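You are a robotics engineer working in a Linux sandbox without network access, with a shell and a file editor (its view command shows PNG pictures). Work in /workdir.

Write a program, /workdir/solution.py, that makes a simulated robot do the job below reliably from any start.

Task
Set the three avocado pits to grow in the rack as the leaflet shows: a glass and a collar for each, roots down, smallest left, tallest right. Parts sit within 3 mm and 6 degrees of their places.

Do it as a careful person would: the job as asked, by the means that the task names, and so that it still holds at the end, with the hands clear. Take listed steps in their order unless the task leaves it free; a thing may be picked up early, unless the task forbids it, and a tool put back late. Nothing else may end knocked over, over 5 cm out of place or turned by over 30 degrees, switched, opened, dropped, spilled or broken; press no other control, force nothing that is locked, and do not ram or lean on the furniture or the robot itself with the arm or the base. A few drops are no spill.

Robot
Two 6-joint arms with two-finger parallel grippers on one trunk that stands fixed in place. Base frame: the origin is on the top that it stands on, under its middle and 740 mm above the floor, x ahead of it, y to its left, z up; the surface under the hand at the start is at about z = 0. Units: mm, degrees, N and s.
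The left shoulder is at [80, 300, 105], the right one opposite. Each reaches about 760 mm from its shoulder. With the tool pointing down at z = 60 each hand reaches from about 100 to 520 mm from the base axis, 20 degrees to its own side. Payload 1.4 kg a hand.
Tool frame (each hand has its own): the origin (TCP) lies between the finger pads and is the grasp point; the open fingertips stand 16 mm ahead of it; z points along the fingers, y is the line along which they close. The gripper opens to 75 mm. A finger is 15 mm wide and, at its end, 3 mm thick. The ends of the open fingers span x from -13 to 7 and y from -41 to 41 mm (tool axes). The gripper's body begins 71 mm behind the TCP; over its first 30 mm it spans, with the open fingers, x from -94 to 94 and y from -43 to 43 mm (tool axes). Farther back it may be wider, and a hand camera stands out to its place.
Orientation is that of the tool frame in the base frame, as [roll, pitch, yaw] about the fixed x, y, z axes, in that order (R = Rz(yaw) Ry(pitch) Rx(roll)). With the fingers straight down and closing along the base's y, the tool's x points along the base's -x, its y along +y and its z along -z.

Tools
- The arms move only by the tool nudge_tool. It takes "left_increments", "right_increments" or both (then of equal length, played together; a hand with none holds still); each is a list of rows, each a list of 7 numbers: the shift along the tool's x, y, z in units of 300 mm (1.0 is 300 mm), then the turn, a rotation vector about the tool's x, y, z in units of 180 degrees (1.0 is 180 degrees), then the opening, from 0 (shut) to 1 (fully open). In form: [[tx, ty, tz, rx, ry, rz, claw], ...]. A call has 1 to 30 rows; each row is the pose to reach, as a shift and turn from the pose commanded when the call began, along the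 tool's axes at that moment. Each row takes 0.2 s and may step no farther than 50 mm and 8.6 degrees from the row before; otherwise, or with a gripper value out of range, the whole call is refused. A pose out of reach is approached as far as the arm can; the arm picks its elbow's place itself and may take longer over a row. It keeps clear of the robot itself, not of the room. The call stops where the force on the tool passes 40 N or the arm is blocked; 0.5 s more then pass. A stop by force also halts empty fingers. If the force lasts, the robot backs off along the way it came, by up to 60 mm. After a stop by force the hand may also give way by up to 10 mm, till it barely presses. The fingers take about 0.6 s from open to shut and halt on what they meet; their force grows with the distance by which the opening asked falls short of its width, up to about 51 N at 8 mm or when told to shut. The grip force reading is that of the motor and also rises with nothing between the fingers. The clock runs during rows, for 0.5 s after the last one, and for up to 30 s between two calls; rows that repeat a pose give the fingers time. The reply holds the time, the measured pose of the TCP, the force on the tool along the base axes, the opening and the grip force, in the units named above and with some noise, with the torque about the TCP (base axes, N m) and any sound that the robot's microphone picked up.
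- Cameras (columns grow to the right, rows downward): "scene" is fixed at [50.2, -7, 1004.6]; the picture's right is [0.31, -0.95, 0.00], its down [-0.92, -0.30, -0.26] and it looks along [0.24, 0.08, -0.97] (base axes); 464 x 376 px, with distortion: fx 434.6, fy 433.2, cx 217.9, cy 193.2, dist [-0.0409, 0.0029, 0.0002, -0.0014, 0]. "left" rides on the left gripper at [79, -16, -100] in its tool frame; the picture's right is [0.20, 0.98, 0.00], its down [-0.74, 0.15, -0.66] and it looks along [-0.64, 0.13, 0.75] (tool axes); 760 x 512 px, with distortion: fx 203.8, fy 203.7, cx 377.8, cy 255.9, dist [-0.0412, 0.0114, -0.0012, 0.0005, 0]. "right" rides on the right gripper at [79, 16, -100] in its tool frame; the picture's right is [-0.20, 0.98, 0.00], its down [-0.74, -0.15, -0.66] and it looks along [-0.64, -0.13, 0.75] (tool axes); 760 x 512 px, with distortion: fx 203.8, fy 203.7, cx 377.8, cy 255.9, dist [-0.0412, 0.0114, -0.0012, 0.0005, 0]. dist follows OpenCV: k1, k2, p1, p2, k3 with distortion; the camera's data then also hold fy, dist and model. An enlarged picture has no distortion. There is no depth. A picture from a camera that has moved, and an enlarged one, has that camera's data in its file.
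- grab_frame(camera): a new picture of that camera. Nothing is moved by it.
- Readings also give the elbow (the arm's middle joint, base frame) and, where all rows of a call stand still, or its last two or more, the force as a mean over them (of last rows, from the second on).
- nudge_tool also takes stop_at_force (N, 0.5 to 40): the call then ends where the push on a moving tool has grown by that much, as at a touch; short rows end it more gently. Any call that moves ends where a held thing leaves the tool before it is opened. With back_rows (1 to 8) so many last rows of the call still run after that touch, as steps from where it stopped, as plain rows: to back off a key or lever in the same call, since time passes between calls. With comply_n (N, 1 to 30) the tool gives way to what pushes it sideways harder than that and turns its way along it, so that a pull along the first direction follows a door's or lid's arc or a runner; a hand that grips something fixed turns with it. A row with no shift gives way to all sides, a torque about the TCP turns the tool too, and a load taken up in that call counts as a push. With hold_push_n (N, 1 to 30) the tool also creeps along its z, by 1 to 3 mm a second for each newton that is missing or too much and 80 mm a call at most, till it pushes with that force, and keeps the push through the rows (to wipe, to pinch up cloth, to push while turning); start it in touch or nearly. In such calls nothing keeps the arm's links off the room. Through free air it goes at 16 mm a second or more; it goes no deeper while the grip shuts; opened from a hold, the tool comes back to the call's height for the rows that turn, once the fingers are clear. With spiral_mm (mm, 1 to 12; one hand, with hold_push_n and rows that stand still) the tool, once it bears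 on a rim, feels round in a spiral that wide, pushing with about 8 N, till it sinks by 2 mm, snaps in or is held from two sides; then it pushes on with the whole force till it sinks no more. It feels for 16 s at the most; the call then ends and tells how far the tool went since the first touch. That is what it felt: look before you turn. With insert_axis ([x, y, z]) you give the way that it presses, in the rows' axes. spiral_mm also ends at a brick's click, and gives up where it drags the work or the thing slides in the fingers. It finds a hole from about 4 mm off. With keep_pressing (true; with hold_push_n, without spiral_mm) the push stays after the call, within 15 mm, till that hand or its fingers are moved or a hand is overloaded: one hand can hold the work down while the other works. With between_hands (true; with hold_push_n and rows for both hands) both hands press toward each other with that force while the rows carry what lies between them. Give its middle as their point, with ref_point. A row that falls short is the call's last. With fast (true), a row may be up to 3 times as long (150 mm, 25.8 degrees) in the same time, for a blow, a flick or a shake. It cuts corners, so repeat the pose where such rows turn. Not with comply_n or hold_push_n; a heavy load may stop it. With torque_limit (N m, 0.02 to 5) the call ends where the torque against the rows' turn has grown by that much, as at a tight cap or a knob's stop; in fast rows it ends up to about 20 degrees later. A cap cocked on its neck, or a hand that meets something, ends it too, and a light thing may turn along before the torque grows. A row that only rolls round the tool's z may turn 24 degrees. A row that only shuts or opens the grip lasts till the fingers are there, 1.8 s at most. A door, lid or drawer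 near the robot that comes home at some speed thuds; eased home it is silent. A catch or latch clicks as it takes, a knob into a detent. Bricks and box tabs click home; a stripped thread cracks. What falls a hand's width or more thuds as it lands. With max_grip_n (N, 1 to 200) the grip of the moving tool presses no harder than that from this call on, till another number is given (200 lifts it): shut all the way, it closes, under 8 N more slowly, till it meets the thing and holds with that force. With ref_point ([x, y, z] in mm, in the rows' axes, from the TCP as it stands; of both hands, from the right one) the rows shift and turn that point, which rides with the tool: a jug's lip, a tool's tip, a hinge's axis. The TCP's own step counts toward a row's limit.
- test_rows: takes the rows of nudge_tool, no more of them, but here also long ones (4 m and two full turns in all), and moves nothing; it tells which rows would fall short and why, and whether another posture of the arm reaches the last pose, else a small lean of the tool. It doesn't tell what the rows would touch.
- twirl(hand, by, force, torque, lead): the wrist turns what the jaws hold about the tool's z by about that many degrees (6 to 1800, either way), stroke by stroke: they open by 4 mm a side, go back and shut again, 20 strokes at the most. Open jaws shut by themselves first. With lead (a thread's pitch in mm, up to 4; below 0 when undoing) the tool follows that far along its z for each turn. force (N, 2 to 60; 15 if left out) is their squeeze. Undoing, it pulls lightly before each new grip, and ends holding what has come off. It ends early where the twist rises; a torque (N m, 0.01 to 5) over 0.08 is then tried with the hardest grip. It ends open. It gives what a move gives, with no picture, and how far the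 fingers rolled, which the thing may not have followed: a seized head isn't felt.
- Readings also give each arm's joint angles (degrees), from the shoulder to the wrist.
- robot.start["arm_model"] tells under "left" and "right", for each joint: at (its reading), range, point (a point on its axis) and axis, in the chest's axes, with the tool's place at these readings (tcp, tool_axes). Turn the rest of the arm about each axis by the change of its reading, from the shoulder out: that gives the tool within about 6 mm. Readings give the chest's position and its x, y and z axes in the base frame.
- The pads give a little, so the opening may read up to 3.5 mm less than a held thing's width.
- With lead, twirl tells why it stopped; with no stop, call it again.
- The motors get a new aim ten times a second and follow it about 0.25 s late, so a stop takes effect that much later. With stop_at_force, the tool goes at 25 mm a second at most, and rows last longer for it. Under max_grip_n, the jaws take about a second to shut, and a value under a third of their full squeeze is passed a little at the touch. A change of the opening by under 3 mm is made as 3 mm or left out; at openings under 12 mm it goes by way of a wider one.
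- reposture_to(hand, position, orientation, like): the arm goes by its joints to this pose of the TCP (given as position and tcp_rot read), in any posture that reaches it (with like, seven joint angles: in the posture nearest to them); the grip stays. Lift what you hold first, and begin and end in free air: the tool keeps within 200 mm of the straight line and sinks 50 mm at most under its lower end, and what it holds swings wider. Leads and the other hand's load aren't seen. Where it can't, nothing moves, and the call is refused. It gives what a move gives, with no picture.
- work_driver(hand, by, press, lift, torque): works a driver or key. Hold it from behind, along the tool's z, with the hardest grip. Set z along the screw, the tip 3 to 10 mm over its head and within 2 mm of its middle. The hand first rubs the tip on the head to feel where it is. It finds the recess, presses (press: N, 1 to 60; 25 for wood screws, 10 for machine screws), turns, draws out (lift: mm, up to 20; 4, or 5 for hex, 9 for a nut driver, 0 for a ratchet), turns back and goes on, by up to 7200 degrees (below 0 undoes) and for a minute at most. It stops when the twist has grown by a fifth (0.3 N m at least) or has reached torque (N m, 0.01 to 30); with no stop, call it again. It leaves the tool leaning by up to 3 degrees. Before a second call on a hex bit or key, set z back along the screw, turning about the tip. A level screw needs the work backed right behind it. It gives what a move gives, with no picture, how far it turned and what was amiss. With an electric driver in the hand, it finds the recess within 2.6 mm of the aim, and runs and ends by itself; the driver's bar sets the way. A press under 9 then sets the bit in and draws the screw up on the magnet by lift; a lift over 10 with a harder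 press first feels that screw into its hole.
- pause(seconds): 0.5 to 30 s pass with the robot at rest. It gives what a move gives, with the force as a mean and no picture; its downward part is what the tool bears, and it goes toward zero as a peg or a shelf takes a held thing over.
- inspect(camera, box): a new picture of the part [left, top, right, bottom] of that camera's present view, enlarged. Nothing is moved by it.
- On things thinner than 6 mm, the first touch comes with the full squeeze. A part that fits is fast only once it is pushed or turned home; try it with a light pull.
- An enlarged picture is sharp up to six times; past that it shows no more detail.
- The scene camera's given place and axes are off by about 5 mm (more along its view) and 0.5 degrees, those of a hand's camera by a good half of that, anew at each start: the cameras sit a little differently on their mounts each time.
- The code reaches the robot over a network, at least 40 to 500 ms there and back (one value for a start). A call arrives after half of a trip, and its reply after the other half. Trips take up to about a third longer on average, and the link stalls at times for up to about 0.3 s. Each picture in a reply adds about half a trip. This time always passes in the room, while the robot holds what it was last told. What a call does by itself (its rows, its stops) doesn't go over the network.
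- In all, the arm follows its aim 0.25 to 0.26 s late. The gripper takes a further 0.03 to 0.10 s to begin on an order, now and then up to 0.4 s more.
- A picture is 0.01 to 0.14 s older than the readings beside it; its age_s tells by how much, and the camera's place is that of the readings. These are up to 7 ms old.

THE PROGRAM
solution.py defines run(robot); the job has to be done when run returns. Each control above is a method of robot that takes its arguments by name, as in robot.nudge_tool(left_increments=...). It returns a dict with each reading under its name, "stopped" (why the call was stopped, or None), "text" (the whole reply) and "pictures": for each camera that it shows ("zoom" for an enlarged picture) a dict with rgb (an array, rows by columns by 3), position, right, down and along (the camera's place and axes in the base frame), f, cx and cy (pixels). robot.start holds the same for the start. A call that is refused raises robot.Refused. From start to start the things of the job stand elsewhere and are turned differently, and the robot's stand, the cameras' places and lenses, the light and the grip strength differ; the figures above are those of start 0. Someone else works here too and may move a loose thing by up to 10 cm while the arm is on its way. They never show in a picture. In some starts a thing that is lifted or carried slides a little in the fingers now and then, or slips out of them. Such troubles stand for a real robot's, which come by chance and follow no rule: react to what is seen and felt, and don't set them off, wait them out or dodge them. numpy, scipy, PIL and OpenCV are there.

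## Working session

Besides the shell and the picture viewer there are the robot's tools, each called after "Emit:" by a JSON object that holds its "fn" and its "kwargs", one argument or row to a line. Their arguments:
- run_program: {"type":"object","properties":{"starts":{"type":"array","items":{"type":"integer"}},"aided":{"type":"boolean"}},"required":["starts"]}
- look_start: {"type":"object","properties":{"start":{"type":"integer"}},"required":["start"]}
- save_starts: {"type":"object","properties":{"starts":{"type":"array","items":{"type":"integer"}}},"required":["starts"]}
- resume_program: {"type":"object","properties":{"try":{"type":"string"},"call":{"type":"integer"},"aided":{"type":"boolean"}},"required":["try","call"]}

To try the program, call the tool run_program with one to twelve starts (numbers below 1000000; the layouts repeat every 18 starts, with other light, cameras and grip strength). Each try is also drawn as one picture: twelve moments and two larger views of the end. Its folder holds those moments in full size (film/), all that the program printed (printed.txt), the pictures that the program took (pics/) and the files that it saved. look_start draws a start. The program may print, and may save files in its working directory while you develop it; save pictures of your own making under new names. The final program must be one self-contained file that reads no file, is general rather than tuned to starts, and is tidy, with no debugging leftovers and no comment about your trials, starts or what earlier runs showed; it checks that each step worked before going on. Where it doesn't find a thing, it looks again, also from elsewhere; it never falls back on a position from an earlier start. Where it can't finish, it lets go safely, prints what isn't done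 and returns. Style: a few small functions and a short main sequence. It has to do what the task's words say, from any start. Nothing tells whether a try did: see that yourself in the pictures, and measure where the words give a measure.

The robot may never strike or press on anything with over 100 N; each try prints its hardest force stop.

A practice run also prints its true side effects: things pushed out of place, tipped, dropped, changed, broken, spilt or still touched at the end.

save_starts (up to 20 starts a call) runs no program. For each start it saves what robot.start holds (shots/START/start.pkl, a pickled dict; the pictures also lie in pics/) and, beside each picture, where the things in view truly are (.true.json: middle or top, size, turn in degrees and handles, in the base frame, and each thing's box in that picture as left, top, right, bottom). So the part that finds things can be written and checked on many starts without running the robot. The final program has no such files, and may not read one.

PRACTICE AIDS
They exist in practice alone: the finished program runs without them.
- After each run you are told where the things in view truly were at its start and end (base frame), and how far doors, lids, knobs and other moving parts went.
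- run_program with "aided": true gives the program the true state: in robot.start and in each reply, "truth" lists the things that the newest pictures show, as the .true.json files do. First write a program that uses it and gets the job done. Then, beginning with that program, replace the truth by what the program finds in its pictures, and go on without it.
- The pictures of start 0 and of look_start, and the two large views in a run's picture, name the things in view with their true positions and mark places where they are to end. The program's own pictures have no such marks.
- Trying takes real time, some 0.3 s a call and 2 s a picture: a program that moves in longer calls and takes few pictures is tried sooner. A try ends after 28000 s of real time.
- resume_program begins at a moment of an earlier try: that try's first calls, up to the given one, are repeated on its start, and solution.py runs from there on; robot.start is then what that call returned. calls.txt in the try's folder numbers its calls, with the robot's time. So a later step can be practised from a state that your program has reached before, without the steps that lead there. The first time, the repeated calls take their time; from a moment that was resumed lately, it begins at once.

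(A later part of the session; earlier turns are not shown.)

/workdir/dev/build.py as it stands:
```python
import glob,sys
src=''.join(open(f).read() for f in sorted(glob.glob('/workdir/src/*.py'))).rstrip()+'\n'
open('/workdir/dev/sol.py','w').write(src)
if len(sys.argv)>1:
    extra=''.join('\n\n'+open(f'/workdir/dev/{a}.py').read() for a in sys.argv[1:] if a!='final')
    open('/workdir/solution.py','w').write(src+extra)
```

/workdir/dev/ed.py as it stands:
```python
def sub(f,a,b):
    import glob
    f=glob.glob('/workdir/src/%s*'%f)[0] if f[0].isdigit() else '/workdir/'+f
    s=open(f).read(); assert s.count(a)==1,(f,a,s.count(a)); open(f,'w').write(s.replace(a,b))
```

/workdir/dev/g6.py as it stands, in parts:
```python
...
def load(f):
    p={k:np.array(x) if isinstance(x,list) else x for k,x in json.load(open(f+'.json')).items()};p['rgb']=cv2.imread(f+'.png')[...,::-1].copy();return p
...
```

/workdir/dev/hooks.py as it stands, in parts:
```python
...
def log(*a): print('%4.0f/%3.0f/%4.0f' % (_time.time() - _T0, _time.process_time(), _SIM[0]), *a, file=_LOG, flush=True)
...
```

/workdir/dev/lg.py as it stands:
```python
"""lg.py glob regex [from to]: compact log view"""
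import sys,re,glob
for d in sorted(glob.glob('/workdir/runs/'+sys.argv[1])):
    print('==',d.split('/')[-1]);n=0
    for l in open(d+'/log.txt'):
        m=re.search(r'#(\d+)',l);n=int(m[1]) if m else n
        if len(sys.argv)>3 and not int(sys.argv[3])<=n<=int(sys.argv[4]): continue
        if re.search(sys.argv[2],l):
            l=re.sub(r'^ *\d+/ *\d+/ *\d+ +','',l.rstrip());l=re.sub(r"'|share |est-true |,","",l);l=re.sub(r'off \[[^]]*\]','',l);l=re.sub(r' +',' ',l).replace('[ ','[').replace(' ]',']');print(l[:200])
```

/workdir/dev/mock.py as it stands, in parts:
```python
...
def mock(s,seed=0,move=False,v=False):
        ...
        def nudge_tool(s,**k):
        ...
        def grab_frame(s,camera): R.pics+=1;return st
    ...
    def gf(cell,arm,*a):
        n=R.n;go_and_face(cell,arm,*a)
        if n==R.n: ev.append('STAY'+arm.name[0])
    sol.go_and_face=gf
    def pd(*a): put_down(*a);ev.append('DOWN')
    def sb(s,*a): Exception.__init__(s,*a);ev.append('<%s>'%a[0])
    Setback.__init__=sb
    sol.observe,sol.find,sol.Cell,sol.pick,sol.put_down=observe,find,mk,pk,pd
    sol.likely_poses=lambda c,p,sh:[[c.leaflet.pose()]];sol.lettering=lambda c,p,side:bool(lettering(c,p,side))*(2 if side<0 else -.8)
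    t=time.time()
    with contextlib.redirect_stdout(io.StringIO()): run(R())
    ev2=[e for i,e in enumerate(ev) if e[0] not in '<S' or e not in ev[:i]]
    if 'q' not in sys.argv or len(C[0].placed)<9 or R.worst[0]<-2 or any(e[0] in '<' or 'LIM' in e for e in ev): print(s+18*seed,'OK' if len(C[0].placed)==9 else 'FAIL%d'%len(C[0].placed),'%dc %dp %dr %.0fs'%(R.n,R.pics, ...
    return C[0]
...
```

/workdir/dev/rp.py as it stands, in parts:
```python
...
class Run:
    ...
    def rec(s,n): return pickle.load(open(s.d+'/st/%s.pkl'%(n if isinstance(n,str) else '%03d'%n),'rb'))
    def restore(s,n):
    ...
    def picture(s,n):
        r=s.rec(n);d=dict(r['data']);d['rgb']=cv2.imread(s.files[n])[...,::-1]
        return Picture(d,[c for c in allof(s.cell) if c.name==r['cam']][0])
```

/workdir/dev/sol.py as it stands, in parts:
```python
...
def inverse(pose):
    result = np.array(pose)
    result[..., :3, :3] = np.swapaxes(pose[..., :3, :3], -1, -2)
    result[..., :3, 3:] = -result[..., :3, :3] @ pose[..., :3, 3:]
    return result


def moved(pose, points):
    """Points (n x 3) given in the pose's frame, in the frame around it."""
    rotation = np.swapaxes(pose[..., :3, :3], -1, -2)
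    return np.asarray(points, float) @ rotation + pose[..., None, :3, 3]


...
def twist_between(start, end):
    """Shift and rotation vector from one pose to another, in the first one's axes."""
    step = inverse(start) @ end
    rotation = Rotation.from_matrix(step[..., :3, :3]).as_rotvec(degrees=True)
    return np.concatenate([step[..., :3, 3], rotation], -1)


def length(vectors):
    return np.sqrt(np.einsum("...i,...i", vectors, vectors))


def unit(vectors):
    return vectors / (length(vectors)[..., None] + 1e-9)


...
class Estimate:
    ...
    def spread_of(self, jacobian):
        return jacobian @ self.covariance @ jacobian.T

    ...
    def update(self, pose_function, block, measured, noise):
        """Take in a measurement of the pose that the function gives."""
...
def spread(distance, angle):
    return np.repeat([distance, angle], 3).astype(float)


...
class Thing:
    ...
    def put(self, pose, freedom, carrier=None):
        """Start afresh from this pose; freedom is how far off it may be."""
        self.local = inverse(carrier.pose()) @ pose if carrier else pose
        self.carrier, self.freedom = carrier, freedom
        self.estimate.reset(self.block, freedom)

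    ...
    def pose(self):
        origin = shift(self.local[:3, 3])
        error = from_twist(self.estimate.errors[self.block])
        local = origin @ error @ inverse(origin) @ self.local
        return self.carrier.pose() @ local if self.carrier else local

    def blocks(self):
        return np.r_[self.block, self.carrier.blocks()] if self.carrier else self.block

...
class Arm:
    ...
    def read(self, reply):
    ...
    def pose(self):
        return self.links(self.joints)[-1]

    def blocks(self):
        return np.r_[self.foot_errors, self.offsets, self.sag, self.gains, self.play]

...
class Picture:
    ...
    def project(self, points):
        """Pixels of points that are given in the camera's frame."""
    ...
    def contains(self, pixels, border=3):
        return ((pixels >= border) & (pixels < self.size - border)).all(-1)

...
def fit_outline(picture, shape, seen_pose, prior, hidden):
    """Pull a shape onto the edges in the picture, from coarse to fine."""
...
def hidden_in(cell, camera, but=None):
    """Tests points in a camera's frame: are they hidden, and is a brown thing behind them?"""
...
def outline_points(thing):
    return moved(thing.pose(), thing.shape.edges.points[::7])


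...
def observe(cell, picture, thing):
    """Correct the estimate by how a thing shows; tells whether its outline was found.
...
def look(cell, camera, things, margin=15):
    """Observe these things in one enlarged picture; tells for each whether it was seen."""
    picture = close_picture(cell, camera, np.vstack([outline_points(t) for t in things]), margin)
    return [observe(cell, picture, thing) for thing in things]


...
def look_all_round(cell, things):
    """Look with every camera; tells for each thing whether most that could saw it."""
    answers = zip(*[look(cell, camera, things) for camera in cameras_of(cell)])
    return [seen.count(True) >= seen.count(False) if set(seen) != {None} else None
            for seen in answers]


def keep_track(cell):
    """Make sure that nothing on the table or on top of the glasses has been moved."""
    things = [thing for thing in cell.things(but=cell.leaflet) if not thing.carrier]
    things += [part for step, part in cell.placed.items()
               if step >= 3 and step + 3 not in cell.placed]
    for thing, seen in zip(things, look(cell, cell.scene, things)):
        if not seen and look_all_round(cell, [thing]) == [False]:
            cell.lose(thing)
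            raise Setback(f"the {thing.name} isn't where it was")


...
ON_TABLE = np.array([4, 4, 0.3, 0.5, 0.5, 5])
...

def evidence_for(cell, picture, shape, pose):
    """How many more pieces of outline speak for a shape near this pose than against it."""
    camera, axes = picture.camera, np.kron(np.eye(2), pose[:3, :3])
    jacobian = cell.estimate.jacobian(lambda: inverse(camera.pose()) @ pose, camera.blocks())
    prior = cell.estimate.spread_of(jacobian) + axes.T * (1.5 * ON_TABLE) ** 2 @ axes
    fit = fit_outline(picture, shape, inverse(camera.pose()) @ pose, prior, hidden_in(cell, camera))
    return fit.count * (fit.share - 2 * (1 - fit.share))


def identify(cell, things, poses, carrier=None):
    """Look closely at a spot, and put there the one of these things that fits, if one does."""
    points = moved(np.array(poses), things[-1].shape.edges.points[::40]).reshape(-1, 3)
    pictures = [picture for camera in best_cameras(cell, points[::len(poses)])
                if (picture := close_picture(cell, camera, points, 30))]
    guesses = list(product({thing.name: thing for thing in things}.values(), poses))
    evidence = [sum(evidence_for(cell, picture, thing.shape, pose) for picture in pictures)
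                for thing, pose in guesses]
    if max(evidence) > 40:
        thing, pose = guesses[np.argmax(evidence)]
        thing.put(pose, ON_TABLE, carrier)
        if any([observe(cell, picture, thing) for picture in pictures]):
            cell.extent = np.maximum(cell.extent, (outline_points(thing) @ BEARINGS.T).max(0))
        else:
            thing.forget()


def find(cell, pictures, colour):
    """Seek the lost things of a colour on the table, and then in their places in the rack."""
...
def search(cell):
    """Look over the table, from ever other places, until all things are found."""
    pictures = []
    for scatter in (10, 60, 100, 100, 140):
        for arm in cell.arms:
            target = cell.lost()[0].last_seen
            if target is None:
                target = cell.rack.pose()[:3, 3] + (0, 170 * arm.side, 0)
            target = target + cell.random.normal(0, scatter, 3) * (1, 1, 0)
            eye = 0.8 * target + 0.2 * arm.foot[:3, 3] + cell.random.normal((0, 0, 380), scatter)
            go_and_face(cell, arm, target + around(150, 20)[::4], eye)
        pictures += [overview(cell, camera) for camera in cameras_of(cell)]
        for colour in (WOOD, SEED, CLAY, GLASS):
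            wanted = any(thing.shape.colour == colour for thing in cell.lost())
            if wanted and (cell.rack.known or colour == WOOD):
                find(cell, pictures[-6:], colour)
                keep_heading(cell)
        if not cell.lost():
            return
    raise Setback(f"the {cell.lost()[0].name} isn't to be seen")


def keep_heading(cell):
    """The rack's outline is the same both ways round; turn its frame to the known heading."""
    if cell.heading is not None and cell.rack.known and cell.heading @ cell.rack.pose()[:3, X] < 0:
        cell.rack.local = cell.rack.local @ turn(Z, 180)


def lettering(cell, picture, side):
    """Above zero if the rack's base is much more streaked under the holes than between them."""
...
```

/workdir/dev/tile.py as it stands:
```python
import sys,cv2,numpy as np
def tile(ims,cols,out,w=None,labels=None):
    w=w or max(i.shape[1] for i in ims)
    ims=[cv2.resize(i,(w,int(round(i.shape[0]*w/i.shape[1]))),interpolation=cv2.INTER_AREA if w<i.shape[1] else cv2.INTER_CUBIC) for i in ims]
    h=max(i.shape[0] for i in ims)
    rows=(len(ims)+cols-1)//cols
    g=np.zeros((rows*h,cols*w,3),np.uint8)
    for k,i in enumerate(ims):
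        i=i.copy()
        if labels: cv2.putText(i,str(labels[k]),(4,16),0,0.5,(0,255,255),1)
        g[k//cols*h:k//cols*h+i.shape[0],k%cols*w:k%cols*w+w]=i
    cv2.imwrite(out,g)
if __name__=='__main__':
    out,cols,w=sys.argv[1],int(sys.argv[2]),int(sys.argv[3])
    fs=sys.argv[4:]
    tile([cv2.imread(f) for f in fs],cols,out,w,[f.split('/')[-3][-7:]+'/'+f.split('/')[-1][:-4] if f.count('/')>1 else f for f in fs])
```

```bash
cd /workdir/dev; python3 - <<'E'
from ed import sub
sub('70','''def evidence_for(cell, picture, shape, pose):
    """How many more pieces of outline speak for a shape near this pose than against it."""
    camera, axes = picture.camera, np.kron(np.eye(2), pose[:3, :3])
    jacobian = cell.estimate.jacobian(lambda: inverse(camera.pose()) @ pose, camera.blocks())
    prior = cell.estimate.spread_of(jacobian) + axes.T * (1.5 * ON_TABLE) ** 2 @ axes
    fit = fit_outline(picture, shape, inverse(camera.pose()) @ pose, prior, hidden_in(cell, camera))
    return fit.count * (fit.share - 2 * (1 - fit.share))
''','''def evidence_for(cell, picture, thing, pose):
    """How many more pieces of outline speak for a lost thing near this pose than against it."""
    camera = picture.camera

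    def seen_pose():
        return inverse(camera.pose()) @ thing.pose()

    thing.put(pose, 1.5 * ON_TABLE)
    keep_heading(cell)
    jacobian = cell.estimate.jacobian(seen_pose, np.r_[camera.blocks(), thing.block])
    fit = fit_outline(picture, thing.shape, seen_pose(), cell.estimate.spread_of(jacobian),
                      hidden_in(cell, camera, thing))
    thing.local = None
    return fit.count * (fit.share - 2 * (1 - fit.share))
''')
sub('70','evidence_for(cell, picture, thing.shape, pose)','evidence_for(cell, picture, thing, pose)')
sub('70','''        thing.put(pose, ON_TABLE, carrier)
''','''        thing.put(pose, ON_TABLE, carrier)
        keep_heading(cell)
''')
sub('70','''                find(cell, pictures[-6:], colour)
                keep_heading(cell)
''','''                find(cell, pictures[-6:], colour)
''')
sub('60','''    """Make sure that nothing on the table or on top of the glasses has been moved."""
    things = [thing for thing in cell.things(but=cell.leaflet) if not thing.carrier]
    things += [part for step, part in cell.placed.items()
               if step >= 3 and step + 3 not in cell.placed]
    for thing, seen in zip(things, look(cell, cell.scene, things)):
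        if not seen and look_all_round(cell, [thing]) == [False]:
''','''    """Make sure that nothing on the table or on top of the glasses has been moved."""
    tops = [part for step, part in cell.placed.items() if step >= 3 and step + 3 not in cell.placed]
    things = [thing for thing in cell.things(but=cell.leaflet) if not thing.carrier] + tops
    seen = dict(zip(things, look(cell, cell.scene, things)))
    if len(tops) > 1 and all(seen[part] for part in tops):
        seen[cell.rack] = True
    for thing in things:
        if not seen[thing] and look_all_round(cell, [thing]) == [False]:
''')
E
cd ..; python3 dev/lg.py '022*' 'LETTER' | awk '/==/{printf "\n%s ",$2;next}{printf "%s:%s ",$3,$4}'; echo; python3 dev/lg.py '022_start13' 'leafy|SETB' 146 165 | cut -c1-120;  python3 dev/lg.py '022_start13' 'budding|SETB' 350 372 | cut -c1-120; python3 dev/lg.py '022_start20' 'collar|SETB' 208 213 | cut -c1-120; python3 dev/lg.py '022_start20' 'IDENT' 208 240
```

```text
022_start12 -1:3.13 1:-0.66 
022_start13 -1:2.12 1:-0.54 
022_start14 -1:-0.30 1:2.24 
022_start15 -1:3.91 1:-0.84 
022_start16 -1:3.85 1:-0.97 
022_start17 -1:-1.58 1:1.71 
022_start20 -1:-0.45 1:-0.91 -1:-0.60 1:-1.01 -1:-1.27 1:-0.74 -1:0.31 1:-0.81 
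022_start8 -1:-0.72 1:4.23 
== 022_start13
#148 s leafy pit8 [0.32 0.30 0.32] n 62 [4.1 -0.1 0.3] tilt 90.1/90
#151 s leafy pit8 [0.33 0.34 0.37] n 63 [4.1 -0.1 0.3] tilt 90.1/90
SETBACK #151 the leafy pit isnt where it was
#162 r leafy pit8 [0.98] n 126 [3.8 -0.1 0.7] tilt 90.0/90
#162 l leafy pit8 [1.00] n 130 [3.7 0.1 0.6] tilt 90.2/90
IDENT #162 [440. -180.] 24 [245.] leafy pit tilt 90
#163 s leafy pit8 [0.00] n 0 [3.7 0.1 0.6] tilt 90.2/90
== 022_start13
#354 s budding pit7 [0.00] n 0 [3.5 -1.1 0.8] tilt 90.0/90
#355 l budding pit7 [0.49 0.48 0.49] n 88 [3.5 -1. 0.8] tilt 90.0/90
#356 s budding pit7 [0.00] n 0 [3.5 -1. 0.8] tilt 90.0/90
SETBACK #356 the budding pit isnt where it was
#368 r budding pit7 [1.00] n 100 [3.4 -1.3 0.7] tilt 90.0/90
#368 l budding pit7 [0.99] n 107 [3.3 -1.2 0.7] tilt 89.9/90
IDENT #368 [236. -228.] 24 [206.] budding pit tilt 90
#369 s budding pit7 [0.00] n 0 [3.3 -1.2 0.7] tilt 89.9/90
== 022_start20
#210 s collar3 [0.91] n 123 [4.8 -1.9 0.1] tilt 0.2/0
#210 s collar4 [0.00] n 0 [-85.8 7.3 0.] tilt 0.1/0
#210 s collar5 [0.90] n 125 [2.7 -2.2 0.2] tilt 0.2/0
#211 l collar4 [0.00 0.00 0.00] n 111 [-85.8 7.3 0.] tilt 0.1/0
#212 s collar4 [0.00] n 0 [-85.8 7.3 0.] tilt 0.1/0
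SETBACK #212 the collar isnt where it was
== 022_start20
IDENT #225 [416. 288.] 1 [228.] collar tilt 0
```

```bash
cd /workdir; python3 dev/lg.py '022_start20' 'LETTER' | tr '\n' ' '; cd dev; cat > v1.py <<'E'
"""v1.py RUN n n [RUN n ...]"""
from rp import *
ims=[];L=[]
for a in sys.argv[1:]:
    if '_' in a: R=Run(a);continue
    n=int(a)
    if n in R.files:
        g=glob.glob(R.d+'/ov/%03d_*.jpg'%n)
        ims.append(cv2.imread(g[0] if g else R.files[n]));L.append('%s %d %s'%(R.d[-2:],n,R.rec(n)['cam']))
if os.path.exists('/workdir/view/a.png'): os.remove('/workdir/view/a.png')
tile(ims,min(3,len(ims)),'/workdir/view/a.png',w=600,labels=L)
E
N=$(python3 lg.py '022_start20' 'LETTER' | grep -o '#[0-9]*' | tr -d '#' | sed -n '1p;2p;3p;7p'); python3 v1.py 022_start13 151 355 022_start20 $N
```

```text
== 022_start20 LETTER #41 -1 -0.45 LETTER #43 1 -0.91 LETTER #60 -1 -0.60 LETTER #62 1 -1.01 LETTER #76 -1 -1.27 LETTER #77 1 -0.74 LETTER #86 -1 0.31 LETTER #88 1 -0.81 
```

View /workdir/view/a.png

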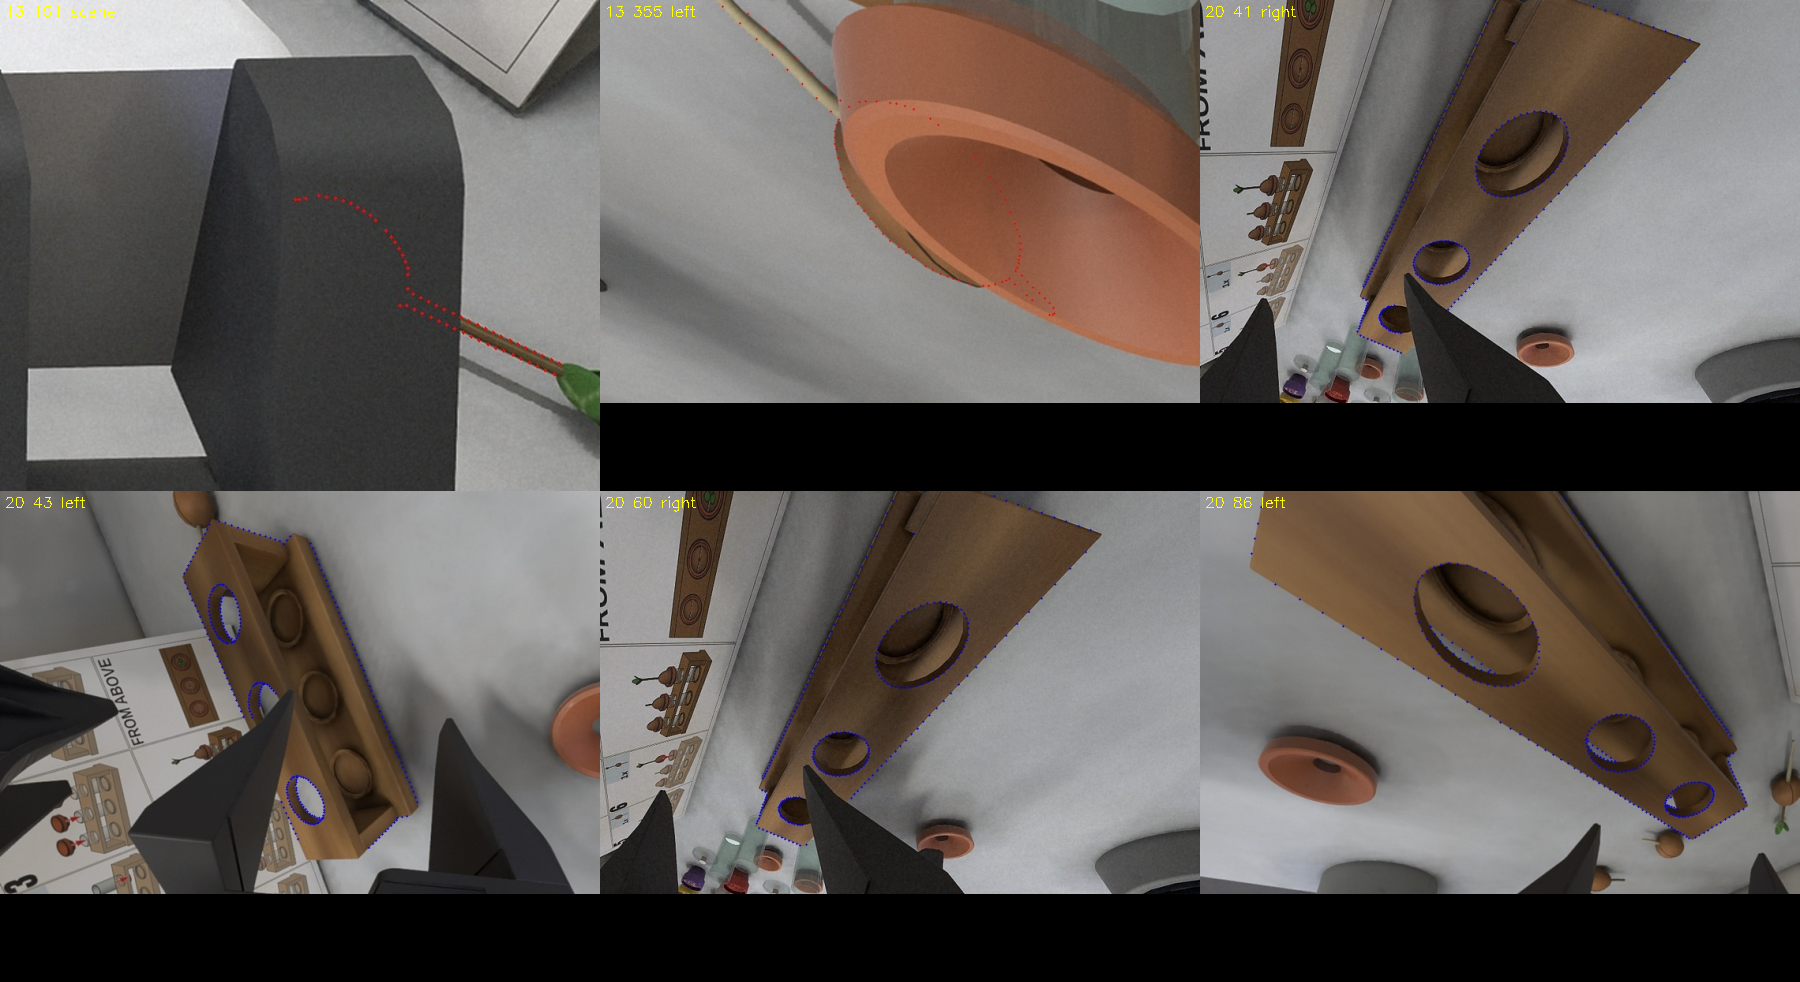

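```bash
cd /workdir/dev; python3 - <<'E'
from ed import sub
sub('20','np.array([-40, -100]), np.array([40, 110]), 4','np.array([-90, -120]), np.array([90, 160]), 4')
sub('20','''        return table[cell[..., 1], cell[..., 0]] + length(place - near)
''','''        listed = table[cell[..., 1], cell[..., 0]]
        return np.copysign(np.hypot(listed, length(place - near)), listed)
''')
E
python3 build.py; cat > t9.py <<'E'
from rp import *
out=[]
for d in sorted(glob.glob('/workdir/runs/018*')+glob.glob('/workdir/runs/022*')+glob.glob('/workdir/runs/015*')):
    R=Run(os.path.basename(d));c=R.cell
    for n in R.ns:
        if n>200: break
        r=R.rec(n)
        if r['cam']=='scene' or 'dist' in r['data']: continue
        R.restore(n)
        tr=[t for t in r['truth'] if 'rack' in t['name']]
        if not c.rack.known or not tr or length(c.rack.pose()[:2,3]-tr[0]['centre'][:2])>15: continue
        p=R.picture(n)
        if p.contains(p.project(moved(inverse(p.pose),outline_points(c.rack)))).mean()<.8 or not observe(c,p,c.rack): continue
        P=c.rack.pose();same=np.cos(np.arctan2(P[1,0],P[0,0])-np.radians(tr[0]['yaw']))>0
        for side in (-1,1):
            v=lettering(c,p,side)
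            if v:
                e=(inverse(P)@p.camera.pose())[:3,3]-(0,45*side,11)
                out.append(((side==-1)==same,v,e[1]*side/length(e),length(e),abs(e[0])/length(e),p.focal[0]))
pickle.dump(np.array(out),open('/tmp/let.pkl','wb'))
E
time python3 t9.py; python3 - <<'E'
import pickle,numpy as np
o=pickle.load(open('/tmp/let.pkl','rb'));print(len(o))
for lo,hi in ((0,.1),(.1,.2),(.2,.3),(.3,.4),(.4,.5),(.5,.7),(.7,1)):
    s=(o[:,2]>=lo)&(o[:,2]<hi)
    print(lo,*[(k,int((s&(o[:,0]==k)).sum()),np.percentile(o[s&(o[:,0]==k),1],[0,10,50,90,100]).round(1).tolist()) for k in (1,0) if (s&(o[:,0]==k)).any()])
t=o[(o[:,0]==1)&(o[:,2]>.25)];print(t[np.argsort(t[:,1])][:8,1:].round(2))
E
```

```text
312
0 (1, 26, [-1.5, -0.8, -0.2, 0.3, 0.9]) (0, 8, [-1.4, -1.3, -0.9, -0.2, -0.1])
0.1 (1, 25, [-1.5, -0.7, 0.2, 1.2, 1.9]) (0, 8, [-1.2, -1.2, -1.0, -0.6, -0.6])
0.2 (1, 14, [0.2, 0.6, 3.0, 3.7, 4.2]) (0, 16, [-1.3, -1.2, -0.8, -0.7, -0.5])
0.3 (1, 20, [2.1, 2.5, 3.6, 4.4, 4.8]) (0, 28, [-1.3, -1.2, -0.9, -0.6, -0.3])
0.4 (1, 25, [1.5, 1.8, 3.4, 4.8, 5.3]) (0, 23, [-1.2, -1.2, -0.9, -0.6, -0.5])
0.5 (1, 38, [1.7, 2.2, 3.4, 4.8, 5.4]) (0, 34, [-1.4, -1.2, -0.9, -0.6, -0.4])
0.7 (1, 21, [2.2, 3.7, 4.8, 5.5, 5.6]) (0, 5, [-1.0, -1.0, -0.8, -0.6, -0.5])
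[[2.0000e-01 2.6000e-01 3.9782e+02 7.5000e-01 4.7160e+02]
 [4.8000e-01 2.7000e-01 3.9751e+02 7.5000e-01 5.0330e+02]
 [1.2900e+00 2.6000e-01 3.9757e+02 7.5000e-01 5.6380e+02]
 [1.4700e+00 4.2000e-01 4.1101e+02 6.5000e-01 6.5020e+02]
 [1.7100e+00 4.8000e-01 3.1349e+02 2.5000e-01 4.1940e+02]
 [1.7200e+00 2.7000e-01 3.8389e+02 7.2000e-01 4.3200e+02]
 [1.7300e+00 5.1000e-01 3.4122e+02 5.2000e-01 4.6780e+02]
 [1.7800e+00 4.0000e-01 3.7913e+02 4.5000e-01 4.6360e+02]]
real	1m59.868s
user	2m11.629s
sys	0m1.884s
```

```bash
cd /workdir/dev; python3 - <<'E'
from ed import sub
sub('70','''    """Above zero if the rack's base is much more streaked under the holes than between them."""
''','''    """Above zero if the rack's base is much more streaked under the holes than between them.

    It is zero where that side is hidden, too far off or seen too much edge on.
    """
''')
sub('70','''    if under.sum() < 80 or between.sum() < 25:
        return 0
    return np.log(np.median(streaks[under]) / np.median(streaks[between])) - 0.9
''','''    to_eye = picture.pose[:3, 3] - points.mean((0, 1))
    facing = side * cell.rack.pose()[:3, Y] @ unit(to_eye)
    if under.sum() < 80 or between.sum() < 25 or facing < max(0.25, length(to_eye) / 1100):
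        return 0
    return np.log(np.median(streaks[under]) / np.median(streaks[between])) - 1.2
''')
sub('70','''    return lettering(cell, picture, side) if observe''','''    return lettering(cell, picture, side) if observe''')
E
sed -i 's/(2 if side<0 else -.8)/(2 if side<0 else -1.2)/' mock.py
cat > sab.py <<'E'
# dev only: lets the held part fall now and then while it is carried
_send2 = send; _R = np.random.default_rng(); _DROPS = []
def send(cell, arm, readings, **o):
    if arm.held and _sys._getframe(3).f_code.co_name == 'carry_over' and len(readings) > 5 and len(_DROPS) < 4 and arm.held not in _DROPS and _R.random() < .4:
        k = _R.integers(2, len(readings) - 1); _DROPS.append(arm.held)
        tw = twist_between(arm.reading, np.array(readings[:k + 1])) / spread(300, 180)
        gaps = np.zeros(k + 1); gaps[-2:] = (arm.held.kind.width + 12) / 75
        arm.read(cell.robot.nudge_tool(**{arm.name + '_increments': np.c_[tw, gaps].tolist()}))
        _send2(cell, arm, [arm.reading] * 4)
        ts = {}
        for c in ('scene', 'left', 'right'): ts.update({(t['name'], tuple(t['centre'])): t for t in cell.robot.grab_frame(camera=c)['truth']})
        known = [p.pose()[:2, 3] for p in cell.parts if p.known and p is not arm.held and p.kind is arm.held.kind]
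        log('DROP #%d' % _N[0], arm.held.name, 'from', arm.held.pose()[:3, 3], [(t['centre'], t['tilt']) for t in ts.values() if arm.held.name.split()[0] in t['name'] and all(length(p - t['centre'][:2]) > 14 for p in known)])
        return 'dropped'
    return _send2(cell, arm, readings, **o)
E
python3 build.py hooks sab; python3 mock.py '[17]' | cut -c1-200
```

```text
17 OK 154c 263p 1248r 31s 2 bed_in 6 21:Rs75 53:Rb-90 DOWN 24:Rb75 25:Rl82
```

Emit:
{"fn": "run_program", "kwargs": {
  "starts": [17,18,19,21,22,23,24,33],
  "aided": true
}}

```text
start 17: the program ran to its end; ended at 751 s after 504 calls; force stops 0; side effects: none; picture: runs/025_start17/film.png
truly, at the start (base frame, mm): sprouting rack middle [287.0, -28.0, 41.0], turned -86.0 degrees; tall glass middle [398.0, 63.0, 45.0], turned -11.0 degrees; pit collar middle [140.0, 36.0, 12.0], turned -158.0 degrees; tall glass middle [327.0, 206.0, 45.0], turned 164.0 degrees; pit collar middle [163.0, 178.0, 12.0], turned -65.0 degrees; tall glass middle [418.0, 251.0, 45.0], turned -157.0 degrees; pit collar middle [298.0, 286.0, 12.0], turned -102.0 degrees; split avocado pit middle [249.0, -216.0, 17.0], turned -8.0 degrees; budding avocado pit middle [158.0, -217.0, 17.0], turned -8.0 degrees; leafy avocado pit middle [357.0, -270.0, 17.0], turned 41.0 degrees; cup lid middle [382.0, 370.0, 11.0], turned -90.0 degrees; red cup middle [292.0, 374.0, 23.0], turned -90.0 degrees; purple cup middle [382.0, 463.0, 23.0], turned -90.0 degrees; white cup middle [292.0, 463.0, 23.0], turned -90.0 degrees; cup lid middle [202.0, 366.0, 11.0], turned -90.0 degrees; yellow cup middle [382.0, 552.0, 23.0], turned -90.0 degrees
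truly, at the end (base frame, mm): sprouting rack middle [287.0, -28.0, 41.0], turned -86.0 degrees; tall glass middle [426.0, -7.0, 20.0], turned -89.0 degrees; pit collar middle [140.0, 36.0, 12.0], turned -158.0 degrees; tall glass middle [287.0, -28.0, 65.0], turned -95.0 degrees; tall glass middle [282.0, 49.0, 65.0], turned 146.0 degrees; pit collar middle [298.0, 286.0, 12.0], turned -102.0 degrees; split avocado pit middle [249.0, -216.0, 17.0], turned -8.0 degrees; budding avocado pit middle [158.0, -217.0, 17.0], turned -8.0 degrees; leafy avocado pit middle [357.0, -270.0, 17.0], turned 41.0 degrees
Setback: the left arm fell short: dropped.
Setback: the left arm fell short: dropped.
Setback: no grip takes the glass to its place.
Setback: no grip takes the glass to its place.
Setback: no grip takes the glass to its place.
Setback: no grip takes the glass to its place.
Setback: no grip takes the glass to its place.
Setback: no grip takes the glass to its place.
Setback: no grip takes the glass to its place.
Setback: no grip takes the glass to its place.
Setback: no grip takes the glass to its place.
Setback: no grip takes the glass to its place.
Setback: no grip takes the glass to its place.
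Setback: no grip takes the glass to its place.
Setback: no grip takes the glass to its place.
Not in place: glass, collar, collar, collar, split pit, budding pit, leafy pit

start 18: the program ran to its end; ended at 1031 s after 742 calls; force stops 0; side effects: none; picture: runs/025_start18/film.png
truly, at the start (base frame, mm): sprouting rack middle [273.0, -29.0, 41.0], turned 13.0 degrees; tall glass middle [347.0, 177.0, 45.0], turned 158.0 degrees; pit collar middle [263.0, 96.0, 12.0], turned -77.0 degrees; tall glass middle [548.0, 304.0, 45.0], turned -79.0 degrees; pit collar middle [267.0, 223.0, 12.0], turned -121.0 degrees; tall glass middle [422.0, 251.0, 45.0], turned 50.0 degrees; pit collar middle [277.0, 319.0, 12.0], turned -72.0 degrees; split avocado pit middle [238.0, -180.0, 17.0], turned 18.0 degrees; budding avocado pit middle [154.0, -191.0, 17.0], turned 49.0 degrees; leafy avocado pit middle [403.0, -209.0, 17.0], turned 35.0 degrees; red cup middle [342.0, 424.0, 23.0], turned -90.0 degrees; cup lid middle [432.0, 420.0, 11.0], turned -90.0 degrees; cup lid middle [252.0, 416.0, 11.0], turned -90.0 degrees; purple cup middle [432.0, 513.0, 23.0], turned -90.0 degrees; white cup middle [342.0, 513.0, 23.0], turned -90.0 degrees; cup lid middle [252.0, 509.0, 11.0], turned -90.0 degrees
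truly, at the end (base frame, mm): sprouting rack middle [273.0, -29.0, 41.0], turned 13.0 degrees; tall glass middle [273.0, -30.0, 65.0], turned 131.0 degrees; pit collar middle [198.0, -47.0, 113.0], turned -62.0 degrees; tall glass middle [350.0, -12.0, 65.0], turned 92.0 degrees; pit collar middle [273.0, -29.0, 113.0], turned -71.0 degrees; tall glass middle [197.0, -47.0, 65.0], turned -18.0 degrees; pit collar middle [405.0, 274.0, 12.0], turned -172.0 degrees; split avocado pit middle [238.0, -180.0, 17.0], turned 18.0 degrees; budding avocado pit middle [154.0, -191.0, 17.0], turned 49.0 degrees; leafy avocado pit middle [403.0, -209.0, 17.0], turned 35.0 degrees
Setback: the left arm fell short: dropped.
Setback: no grip takes the glass to its place.
Setback: the glass doesn't go in.
Setback: the glass doesn't go in.
Setback: the glass doesn't go in.
Setback: the left arm fell short: dropped.
Setback: the collar doesn't go in.
Setback: the collar doesn't go in.
Setback: the collar doesn't go in.
Setback: the collar doesn't go in.
Setback: the collar doesn't go in.
Setback: the collar doesn't go in.
Setback: the collar doesn't go in.
Not in place: collar, split pit, budding pit, leafy pit

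start 19: the program ran to its end; ended at 909 s after 728 calls; force stops 0; side effects: none; picture: runs/025_start19/film.png
truly, at the start (base frame, mm): sprouting rack middle [266.0, -173.0, 41.0], turned 164.0 degrees; tall glass middle [292.0, 34.0, 45.0], turned -26.0 degrees; pit collar middle [195.0, -28.0, 12.0], turned -8.0 degrees; tall glass middle [434.0, -49.0, 45.0], turned 59.0 degrees; pit collar middle [339.0, 144.0, 12.0], turned -95.0 degrees; tall glass middle [524.0, 66.0, 45.0], turned -102.0 degrees; pit collar middle [419.0, 50.0, 12.0], turned 16.0 degrees; split avocado pit middle [328.0, -347.0, 17.0], turned -13.0 degrees; budding avocado pit middle [244.0, -427.0, 17.0], turned 21.0 degrees; leafy avocado pit middle [436.0, -388.0, 17.0], turned 41.0 degrees; purple cup middle [432.0, 313.0, 23.0], turned -90.0 degrees; white cup middle [342.0, 313.0, 23.0], turned -90.0 degrees; red cup middle [342.0, 224.0, 23.0], turned -90.0 degrees; cup lid middle [432.0, 220.0, 11.0], turned -90.0 degrees; yellow cup middle [432.0, 402.0, 23.0], turned -90.0 degrees; green cup middle [342.0, 402.0, 23.0], turned -90.0 degrees
truly, at the end (base frame, mm): sprouting rack middle [266.0, -173.0, 41.0], turned 164.0 degrees; tall glass middle [265.0, -172.0, 65.0], turned -69.0 degrees; tall glass middle [341.0, -195.0, 65.0], turned 53.0 degrees; pit collar middle [359.0, -129.0, 22.0], turned -133.0 degrees; tall glass middle [191.0, -151.0, 65.0], turned -129.0 degrees; pit collar middle [341.0, -195.0, 113.0], turned -11.0 degrees; split avocado pit middle [328.0, -347.0, 17.0], turned -13.0 degrees; budding avocado pit middle [244.0, -427.0, 17.0], turned 21.0 degrees; leafy avocado pit middle [436.0, -388.0, 17.0], turned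 41.0 degrees; white cup middle [342.0, 313.0, 23.0], turned -90.0 degrees
Setback: the right arm fell short: dropped.
Setback: the right arm fell short: dropped.
Setback: the collar isn't to be seen.
Setback: no grip takes the collar to its place.
Setback: the collar isn't to be seen.
Setback: the collar isn't to be seen.
Setback: the collar isn't to be seen.
Setback: the collar isn't to be seen.
Not in place: collar, collar, split pit, budding pit, leafy pit

start 21: the program ran to its end; ended at 793 s after 627 calls; force stops 0; side effects: none; picture: runs/025_start21/film.png
truly, at the start (base frame, mm): sprouting rack middle [281.0, -113.0, 41.0], turned -149.0 degrees; tall glass middle [313.0, 103.0, 45.0], turned 25.0 degrees; pit collar middle [123.0, 45.0, 12.0], turned -176.0 degrees; tall glass middle [445.0, 63.0, 45.0], turned -103.0 degrees; pit collar middle [131.0, 157.0, 12.0], turned -80.0 degrees; tall glass middle [381.0, 34.0, 45.0], turned 8.0 degrees; pit collar middle [456.0, 161.0, 12.0], turned -150.0 degrees; split avocado pit middle [360.0, -332.0, 17.0], turned -2.0 degrees; budding avocado pit middle [255.0, -323.0, 17.0], turned 49.0 degrees; leafy avocado pit middle [455.0, -327.0, 17.0], turned 50.0 degrees; red cup middle [342.0, 274.0, 23.0], turned -90.0 degrees; cup lid middle [432.0, 270.0, 11.0], turned -90.0 degrees; purple cup middle [432.0, 363.0, 23.0], turned -90.0 degrees; white cup middle [342.0, 363.0, 23.0], turned -90.0 degrees; yellow cup middle [432.0, 452.0, 23.0], turned -90.0 degrees; cup lid middle [252.0, 266.0, 11.0], turned -90.0 degrees
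truly, at the end (base frame, mm): sprouting rack middle [281.0, -113.0, 41.0], turned -149.0 degrees; tall glass middle [348.0, -73.0, 65.0], turned 31.0 degrees; pit collar middle [282.0, -112.0, 113.0], turned 119.0 degrees; tall glass middle [215.0, -152.0, 65.0], turned -71.0 degrees; pit collar middle [214.0, -153.0, 113.0], turned -139.0 degrees; tall glass middle [282.0, -112.0, 65.0], turned 32.0 degrees; pit collar middle [348.0, -73.0, 113.0], turned 162.0 degrees; split avocado pit middle [349.0, -73.0, 120.0], turned 100.0 degrees; budding avocado pit middle [282.0, -112.0, 123.0], turned -141.0 degrees; leafy avocado pit middle [214.0, -153.0, 141.0], turned -106.0 degrees
Setback: the right arm fell short: dropped.
Setback: the left arm fell short: dropped.
Setback: the right arm fell short: dropped.
Setback: the right arm fell short: dropped.
All parts are in place.

start 22: the program ran to its end; ended at 748 s after 656 calls; force stops 0; side effects: none; picture: runs/025_start22/film.png
truly, at the start (base frame, mm): sprouting rack middle [306.0, -38.0, 41.0], turned -3.0 degrees; tall glass middle [350.0, 98.0, 45.0], turned -37.0 degrees; pit collar middle [244.0, 81.0, 12.0], turned -127.0 degrees; tall glass middle [455.0, 86.0, 45.0], turned -85.0 degrees; pit collar middle [144.0, 157.0, 12.0], turned 160.0 degrees; tall glass middle [438.0, 241.0, 45.0], turned -17.0 degrees; split avocado pit middle [472.0, -175.0, 17.0], turned 37.0 degrees; budding avocado pit middle [252.0, -279.0, 17.0], turned 29.0 degrees; leafy avocado pit middle [419.0, -338.0, 17.0], turned 63.0 degrees; red cup middle [342.0, 324.0, 23.0], turned -90.0 degrees; cup lid middle [432.0, 320.0, 11.0], turned -90.0 degrees; purple cup middle [432.0,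 413.0, 23.0], turned -90.0 degrees; white cup middle [342.0, 413.0, 23.0], turned -90.0 degrees; cup lid middle [252.0, 316.0, 11.0], turned -90.0 degrees; cup lid middle [252.0, 409.0, 11.0], turned -90.0 degrees; yellow cup middle [432.0, 502.0, 23.0], turned -90.0 degrees
truly, at the end (base frame, mm): sprouting rack middle [306.0, -38.0, 41.0], turned -3.0 degrees; tall glass middle [384.0, -41.0, 65.0], turned -10.0 degrees; pit collar middle [306.0, -39.0, 113.0], turned -83.0 degrees; tall glass middle [306.0, -39.0, 65.0], turned -96.0 degrees; pit collar middle [229.0, -34.0, 113.0], turned 58.0 degrees; split avocado pit middle [472.0, -175.0, 17.0], turned 37.0 degrees; budding avocado pit middle [252.0, -279.0, 17.0], turned 29.0 degrees; leafy avocado pit middle [419.0, -338.0, 17.0], turned 63.0 degrees; red cup middle [342.0, 324.0, 23.0], turned -90.0 degrees
Setback: the collar isn't where it was.
Setback: the left arm fell short: dropped.
Setback: the collar isn't to be seen.
Setback: the collar isn't where it was.
Setback: the collar isn't where it was.
Setback: the collar isn't to be seen.
Setback: the collar isn't to be seen.
Setback: the collar isn't to be seen.
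Not in place: collar, split pit, budding pit, leafy pit

start 23: the program ran to its end; ended at 700 s after 588 calls; force stops 0; side effects: none; picture: runs/025_start23/film.png
truly, at the start (base frame, mm): sprouting rack middle [307.0, -237.0, 41.0], turned -168.0 degrees; tall glass middle [314.0, -51.0, 45.0], turned -118.0 degrees; pit collar middle [221.0, -5.0, 12.0], turned -83.0 degrees; tall glass middle [404.0, 48.0, 45.0], turned -123.0 degrees; pit collar middle [209.0, 138.0, 12.0], turned 8.0 degrees; tall glass middle [491.0, 144.0, 45.0], turned 121.0 degrees; pit collar middle [315.0, 128.0, 12.0], turned 166.0 degrees; split avocado pit middle [297.0, -369.0, 17.0], turned 9.0 degrees; budding avocado pit middle [208.0, -387.0, 17.0], turned 0.0 degrees; leafy avocado pit middle [430.0, -456.0, 17.0], turned 29.0 degrees; purple cup middle [432.0, 313.0, 23.0], turned -90.0 degrees; white cup middle [342.0, 313.0, 23.0], turned -90.0 degrees; red cup middle [342.0, 224.0, 23.0], turned -90.0 degrees; cup lid middle [432.0, 220.0, 11.0], turned -90.0 degrees; yellow cup middle [432.0, 402.0, 23.0], turned -90.0 degrees; green cup middle [342.0, 402.0, 23.0], turned -90.0 degrees
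truly, at the end (base frame, mm): sprouting rack middle [307.0, -237.0, 41.0], turned -168.0 degrees; tall glass middle [383.0, -222.0, 65.0], turned -166.0 degrees; pit collar middle [383.0, -222.0, 113.0], turned -163.0 degrees; tall glass middle [307.0, -237.0, 65.0], turned -160.0 degrees; pit collar middle [230.0, -254.0, 113.0], turned -93.0 degrees; tall glass middle [231.0, -253.0, 65.0], turned 85.0 degrees; pit collar middle [307.0, -237.0, 113.0], turned 109.0 degrees; split avocado pit middle [383.0, -222.0, 120.0], turned -18.0 degrees; budding avocado pit middle [307.0, -237.0, 123.0], turned 64.0 degrees; leafy avocado pit middle [230.0, -254.0, 141.0], turned -80.0 degrees; white cup middle [342.0, 313.0, 23.0], turned -90.0 degrees; red cup middle [342.0, 224.0, 23.0], turned -90.0 degrees
Setback: the left arm fell short: dropped.
Setback: the left arm fell short: dropped.
Setback: a pose is out of the right arm's reach.
All parts are in place.

start 24: the program ran to its end; ended at 608 s after 335 calls; force stops 0; side effects: none; picture: runs/025_start24/film.png
truly, at the start (base frame, mm): sprouting rack middle [370.0, -61.0, 41.0], turned 174.0 degrees; tall glass middle [333.0, 102.0, 45.0], turned 161.0 degrees; tall glass middle [457.0, 151.0, 45.0], turned -132.0 degrees; pit collar middle [323.0, 181.0, 12.0], turned -100.0 degrees; tall glass middle [496.0, 293.0, 45.0], turned 92.0 degrees; pit collar middle [420.0, 246.0, 12.0], turned -37.0 degrees; split avocado pit middle [275.0, -231.0, 17.0], turned 16.0 degrees; budding avocado pit middle [184.0, -212.0, 17.0], turned 22.0 degrees; leafy avocado pit middle [452.0, -225.0, 17.0], turned 53.0 degrees; red cup middle [342.0, 424.0, 23.0], turned -90.0 degrees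; cup lid middle [432.0, 420.0, 11.0], turned -90.0 degrees; cup lid middle [252.0, 416.0, 11.0], turned -90.0 degrees; purple cup middle [432.0, 513.0, 23.0], turned -90.0 degrees; white cup middle [342.0, 513.0, 23.0], turned -90.0 degrees; cup lid middle [252.0, 509.0, 11.0], turned -90.0 degrees; yellow cup middle [432.0, 602.0, 23.0], turned -90.0 degrees
truly, at the end (base frame, mm): sprouting rack middle [370.0, -61.0, 41.0], turned 174.0 degrees; tall glass middle [498.0, 41.0, 20.0], turned -34.0 degrees; pit collar middle [224.0, 155.0, 12.0], turned -42.0 degrees; tall glass middle [354.0, 107.0, 20.0], turned 96.0 degrees; pit collar middle [313.0, 187.0, 12.0], turned -95.0 degrees; tall glass middle [448.0, -68.0, 65.0], turned 117.0 degrees; pit collar middle [420.0, 246.0, 12.0], turned -37.0 degrees; split avocado pit middle [275.0, -231.0, 17.0], turned 16.0 degrees; budding avocado pit middle [184.0, -212.0, 17.0], turned 22.0 degrees; leafy avocado pit middle [452.0, -225.0, 17.0], turned 53.0 degrees
Setback: the right arm fell short: dropped.
Setback: the left arm fell short: dropped.
Setback: the left arm fell short: dropped.
Setback: the right arm fell short: stopped in row 5 (right hand): the held thing left the tool; the commanded pose is now the measured one.
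Setback: the right arm fell short: stopped in row 6 (right hand): the held thing left the tool; the commanded pose is now the measured one.
Setback: no grip takes the glass to its place.
Setback: no grip takes the glass to its place.
Setback: no grip takes the glass to its place.
Setback: no grip takes the glass to its place.
Setback: no grip takes the glass to its place.
Not in place: glass, glass, collar, collar, collar, split pit, budding pit, leafy pit

start 33: the program ran to its end; ended at 611 s after 527 calls; force stops 0; side effects: none; picture: runs/025_start33/film.png
truly, at the start (base frame, mm): sprouting rack middle [321.0, -70.0, 41.0], turned 6.0 degrees; tall glass middle [330.0, 120.0, 45.0], turned 52.0 degrees; pit collar middle [220.0, 56.0, 12.0], turned 7.0 degrees; tall glass middle [456.0, 148.0, 45.0], turned 133.0 degrees; pit collar middle [213.0, 161.0, 12.0], turned -116.0 degrees; tall glass middle [371.0, 191.0, 45.0], turned -81.0 degrees; pit collar middle [298.0, 222.0, 12.0], turned 12.0 degrees; split avocado pit middle [366.0, -255.0, 17.0], turned 27.0 degrees; budding avocado pit middle [231.0, -348.0, 17.0], turned 49.0 degrees; leafy avocado pit middle [454.0, -269.0, 17.0], turned 37.0 degrees; red cup middle [342.0, 324.0, 23.0], turned -90.0 degrees; cup lid middle [432.0, 320.0, 11.0], turned -90.0 degrees; purple cup middle [432.0, 413.0, 23.0], turned -90.0 degrees; white cup middle [342.0, 413.0, 23.0], turned -90.0 degrees; cup lid middle [252.0, 316.0, 11.0], turned -90.0 degrees; cup lid middle [252.0, 409.0, 11.0], turned -90.0 degrees
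truly, at the end (base frame, mm): sprouting rack middle [321.0, -70.0, 41.0], turned 6.0 degrees; pit collar middle [244.0, -79.0, 113.0], turned 11.0 degrees; pit collar middle [321.0, -71.0, 113.0], turned 16.0 degrees; tall glass middle [398.0, -61.0, 65.0], turned -74.0 degrees; pit collar middle [270.0, 41.0, 12.0], turned 49.0 degrees; split avocado pit middle [366.0, -255.0, 17.0], turned 27.0 degrees; budding avocado pit middle [231.0, -348.0, 17.0], turned 49.0 degrees; leafy avocado pit middle [454.0, -269.0, 17.0], turned 37.0 degrees; red cup middle [342.0, 324.0, 23.0], turned -90.0 degrees; white cup middle [342.0, 413.0, 23.0], turned -90.0 degrees
Setback: the left arm fell short: dropped.
Setback: the right arm fell short: dropped.
Setback: the collar isn't where it was.
Setback: the collar isn't where it was.
Setback: no grip takes the collar to its place.
Setback: no grip takes the collar to its place.
Setback: no grip takes the collar to its place.
Setback: no grip takes the collar to its place.
Setback: no grip takes the collar to its place.
Setback: no grip takes the collar to its place.
Setback: no grip takes the collar to its place.
Setback: no grip takes the collar to its place.
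Not in place: collar, split pit, budding pit, leafy pit
```

```bash
cd /workdir && python3 dev/lg.py '025*' 'DROP|CRASH|END' | cut -c1-170 | head -90
```

```text
== 025_start17
DROP #139 glass from [320.3 122. 114.8] [([413.0 152.0 20.0] 90)]
DROP #229 glass from [289.1 -23.8 114.3] [([426.0 -7.0 20.0] 90) ([413.0 152.0 20.0] 90)]
END [(tall 180) (tall 0)]
== 025_start18
DROP #159 glass from [498.8 108.4 304.] [([318.0 183.0 20.0] 90)]
DROP #424 collar from [340. 231.1 101.3] [([336.0 240.0 12.0] 0)]
END [(tall 0) (pit c 0) (tall 180) (pit c 0) (tall 0)]
== 025_start19
DROP #228 collar from [280.6 -135. 145.1] [([321.0 1.0 12.0] 180)]
DROP #272 collar from [319.5 -69.7 149.6] []
END [(tall 0) (tall 0) (tall 0) (pit c 0)]
== 025_start21
DROP #119 glass from [389.1 25.9 141.] [([394.0 39.0 45.0] 0)]
DROP #240 collar from [454.1 91.8 89.7] [([461.0 141.0 12.0] 0)]
DROP #404 split pit from [412.8 -165.7 175.2] [([480.0 -232.0 18.0] 90)]
DROP #501 budding pit from [319.1 -238.7 199.3] [([399.0 -230.0 18.0] 90)]
END [(tall 0) (pit c 0) (tall 0) (pit c 0) (tall 0) (pit c 0) (split 1) (buddi 1) (leafy 0)]
== 025_start22
DROP #327 collar from [379.3 -18.6 142.3] [([360.0 23.0 16.0] 20)]
END [(tall 0) (pit c 0) (tall 0) (tall 0) (pit c 0)]
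== 025_start23
DROP #165 glass from [306.4 -198.7 167.7] [([339.0 -151.0 45.0] 0)]
DROP #452 budding pit from [312. -228. 223.4] [([328.0 -101.0 22.0] 113)]
END [(tall 0) (pit c 0) (tall 0) (pit c 0) (tall 0) (pit c 0) (split 1) (buddi 1) (leafy 1)]
== 025_start24
DROP #67 glass from [433.4 -22.7 114.2] [([485.0 63.0 20.0] 90) ([467.0 168.0 45.0] 0)]
DROP #102 glass from [532.2 104.8 109.5] [([498.0 41.0 20.0] 90) ([506.0 140.0 45.0] 0)]
DROP #173 glass from [453.6 81.5 82.7] [([498.0 41.0 20.0] 90) ([385.0 127.0 20.0] 90)]
END [(tall 0)]
== 025_start33
DROP #191 collar from [255.5 -82.7 140.1] []
DROP #241 collar from [259. -62.8 143.4] [([211.0 76.0 12.0] 0) ([178.0 32.0 12.0] 0) ([270.0 41.0 12.0] 180)]
END [(tall 0) (pit c 0) (tall 0) (pit c 0) (tall 0)]
```

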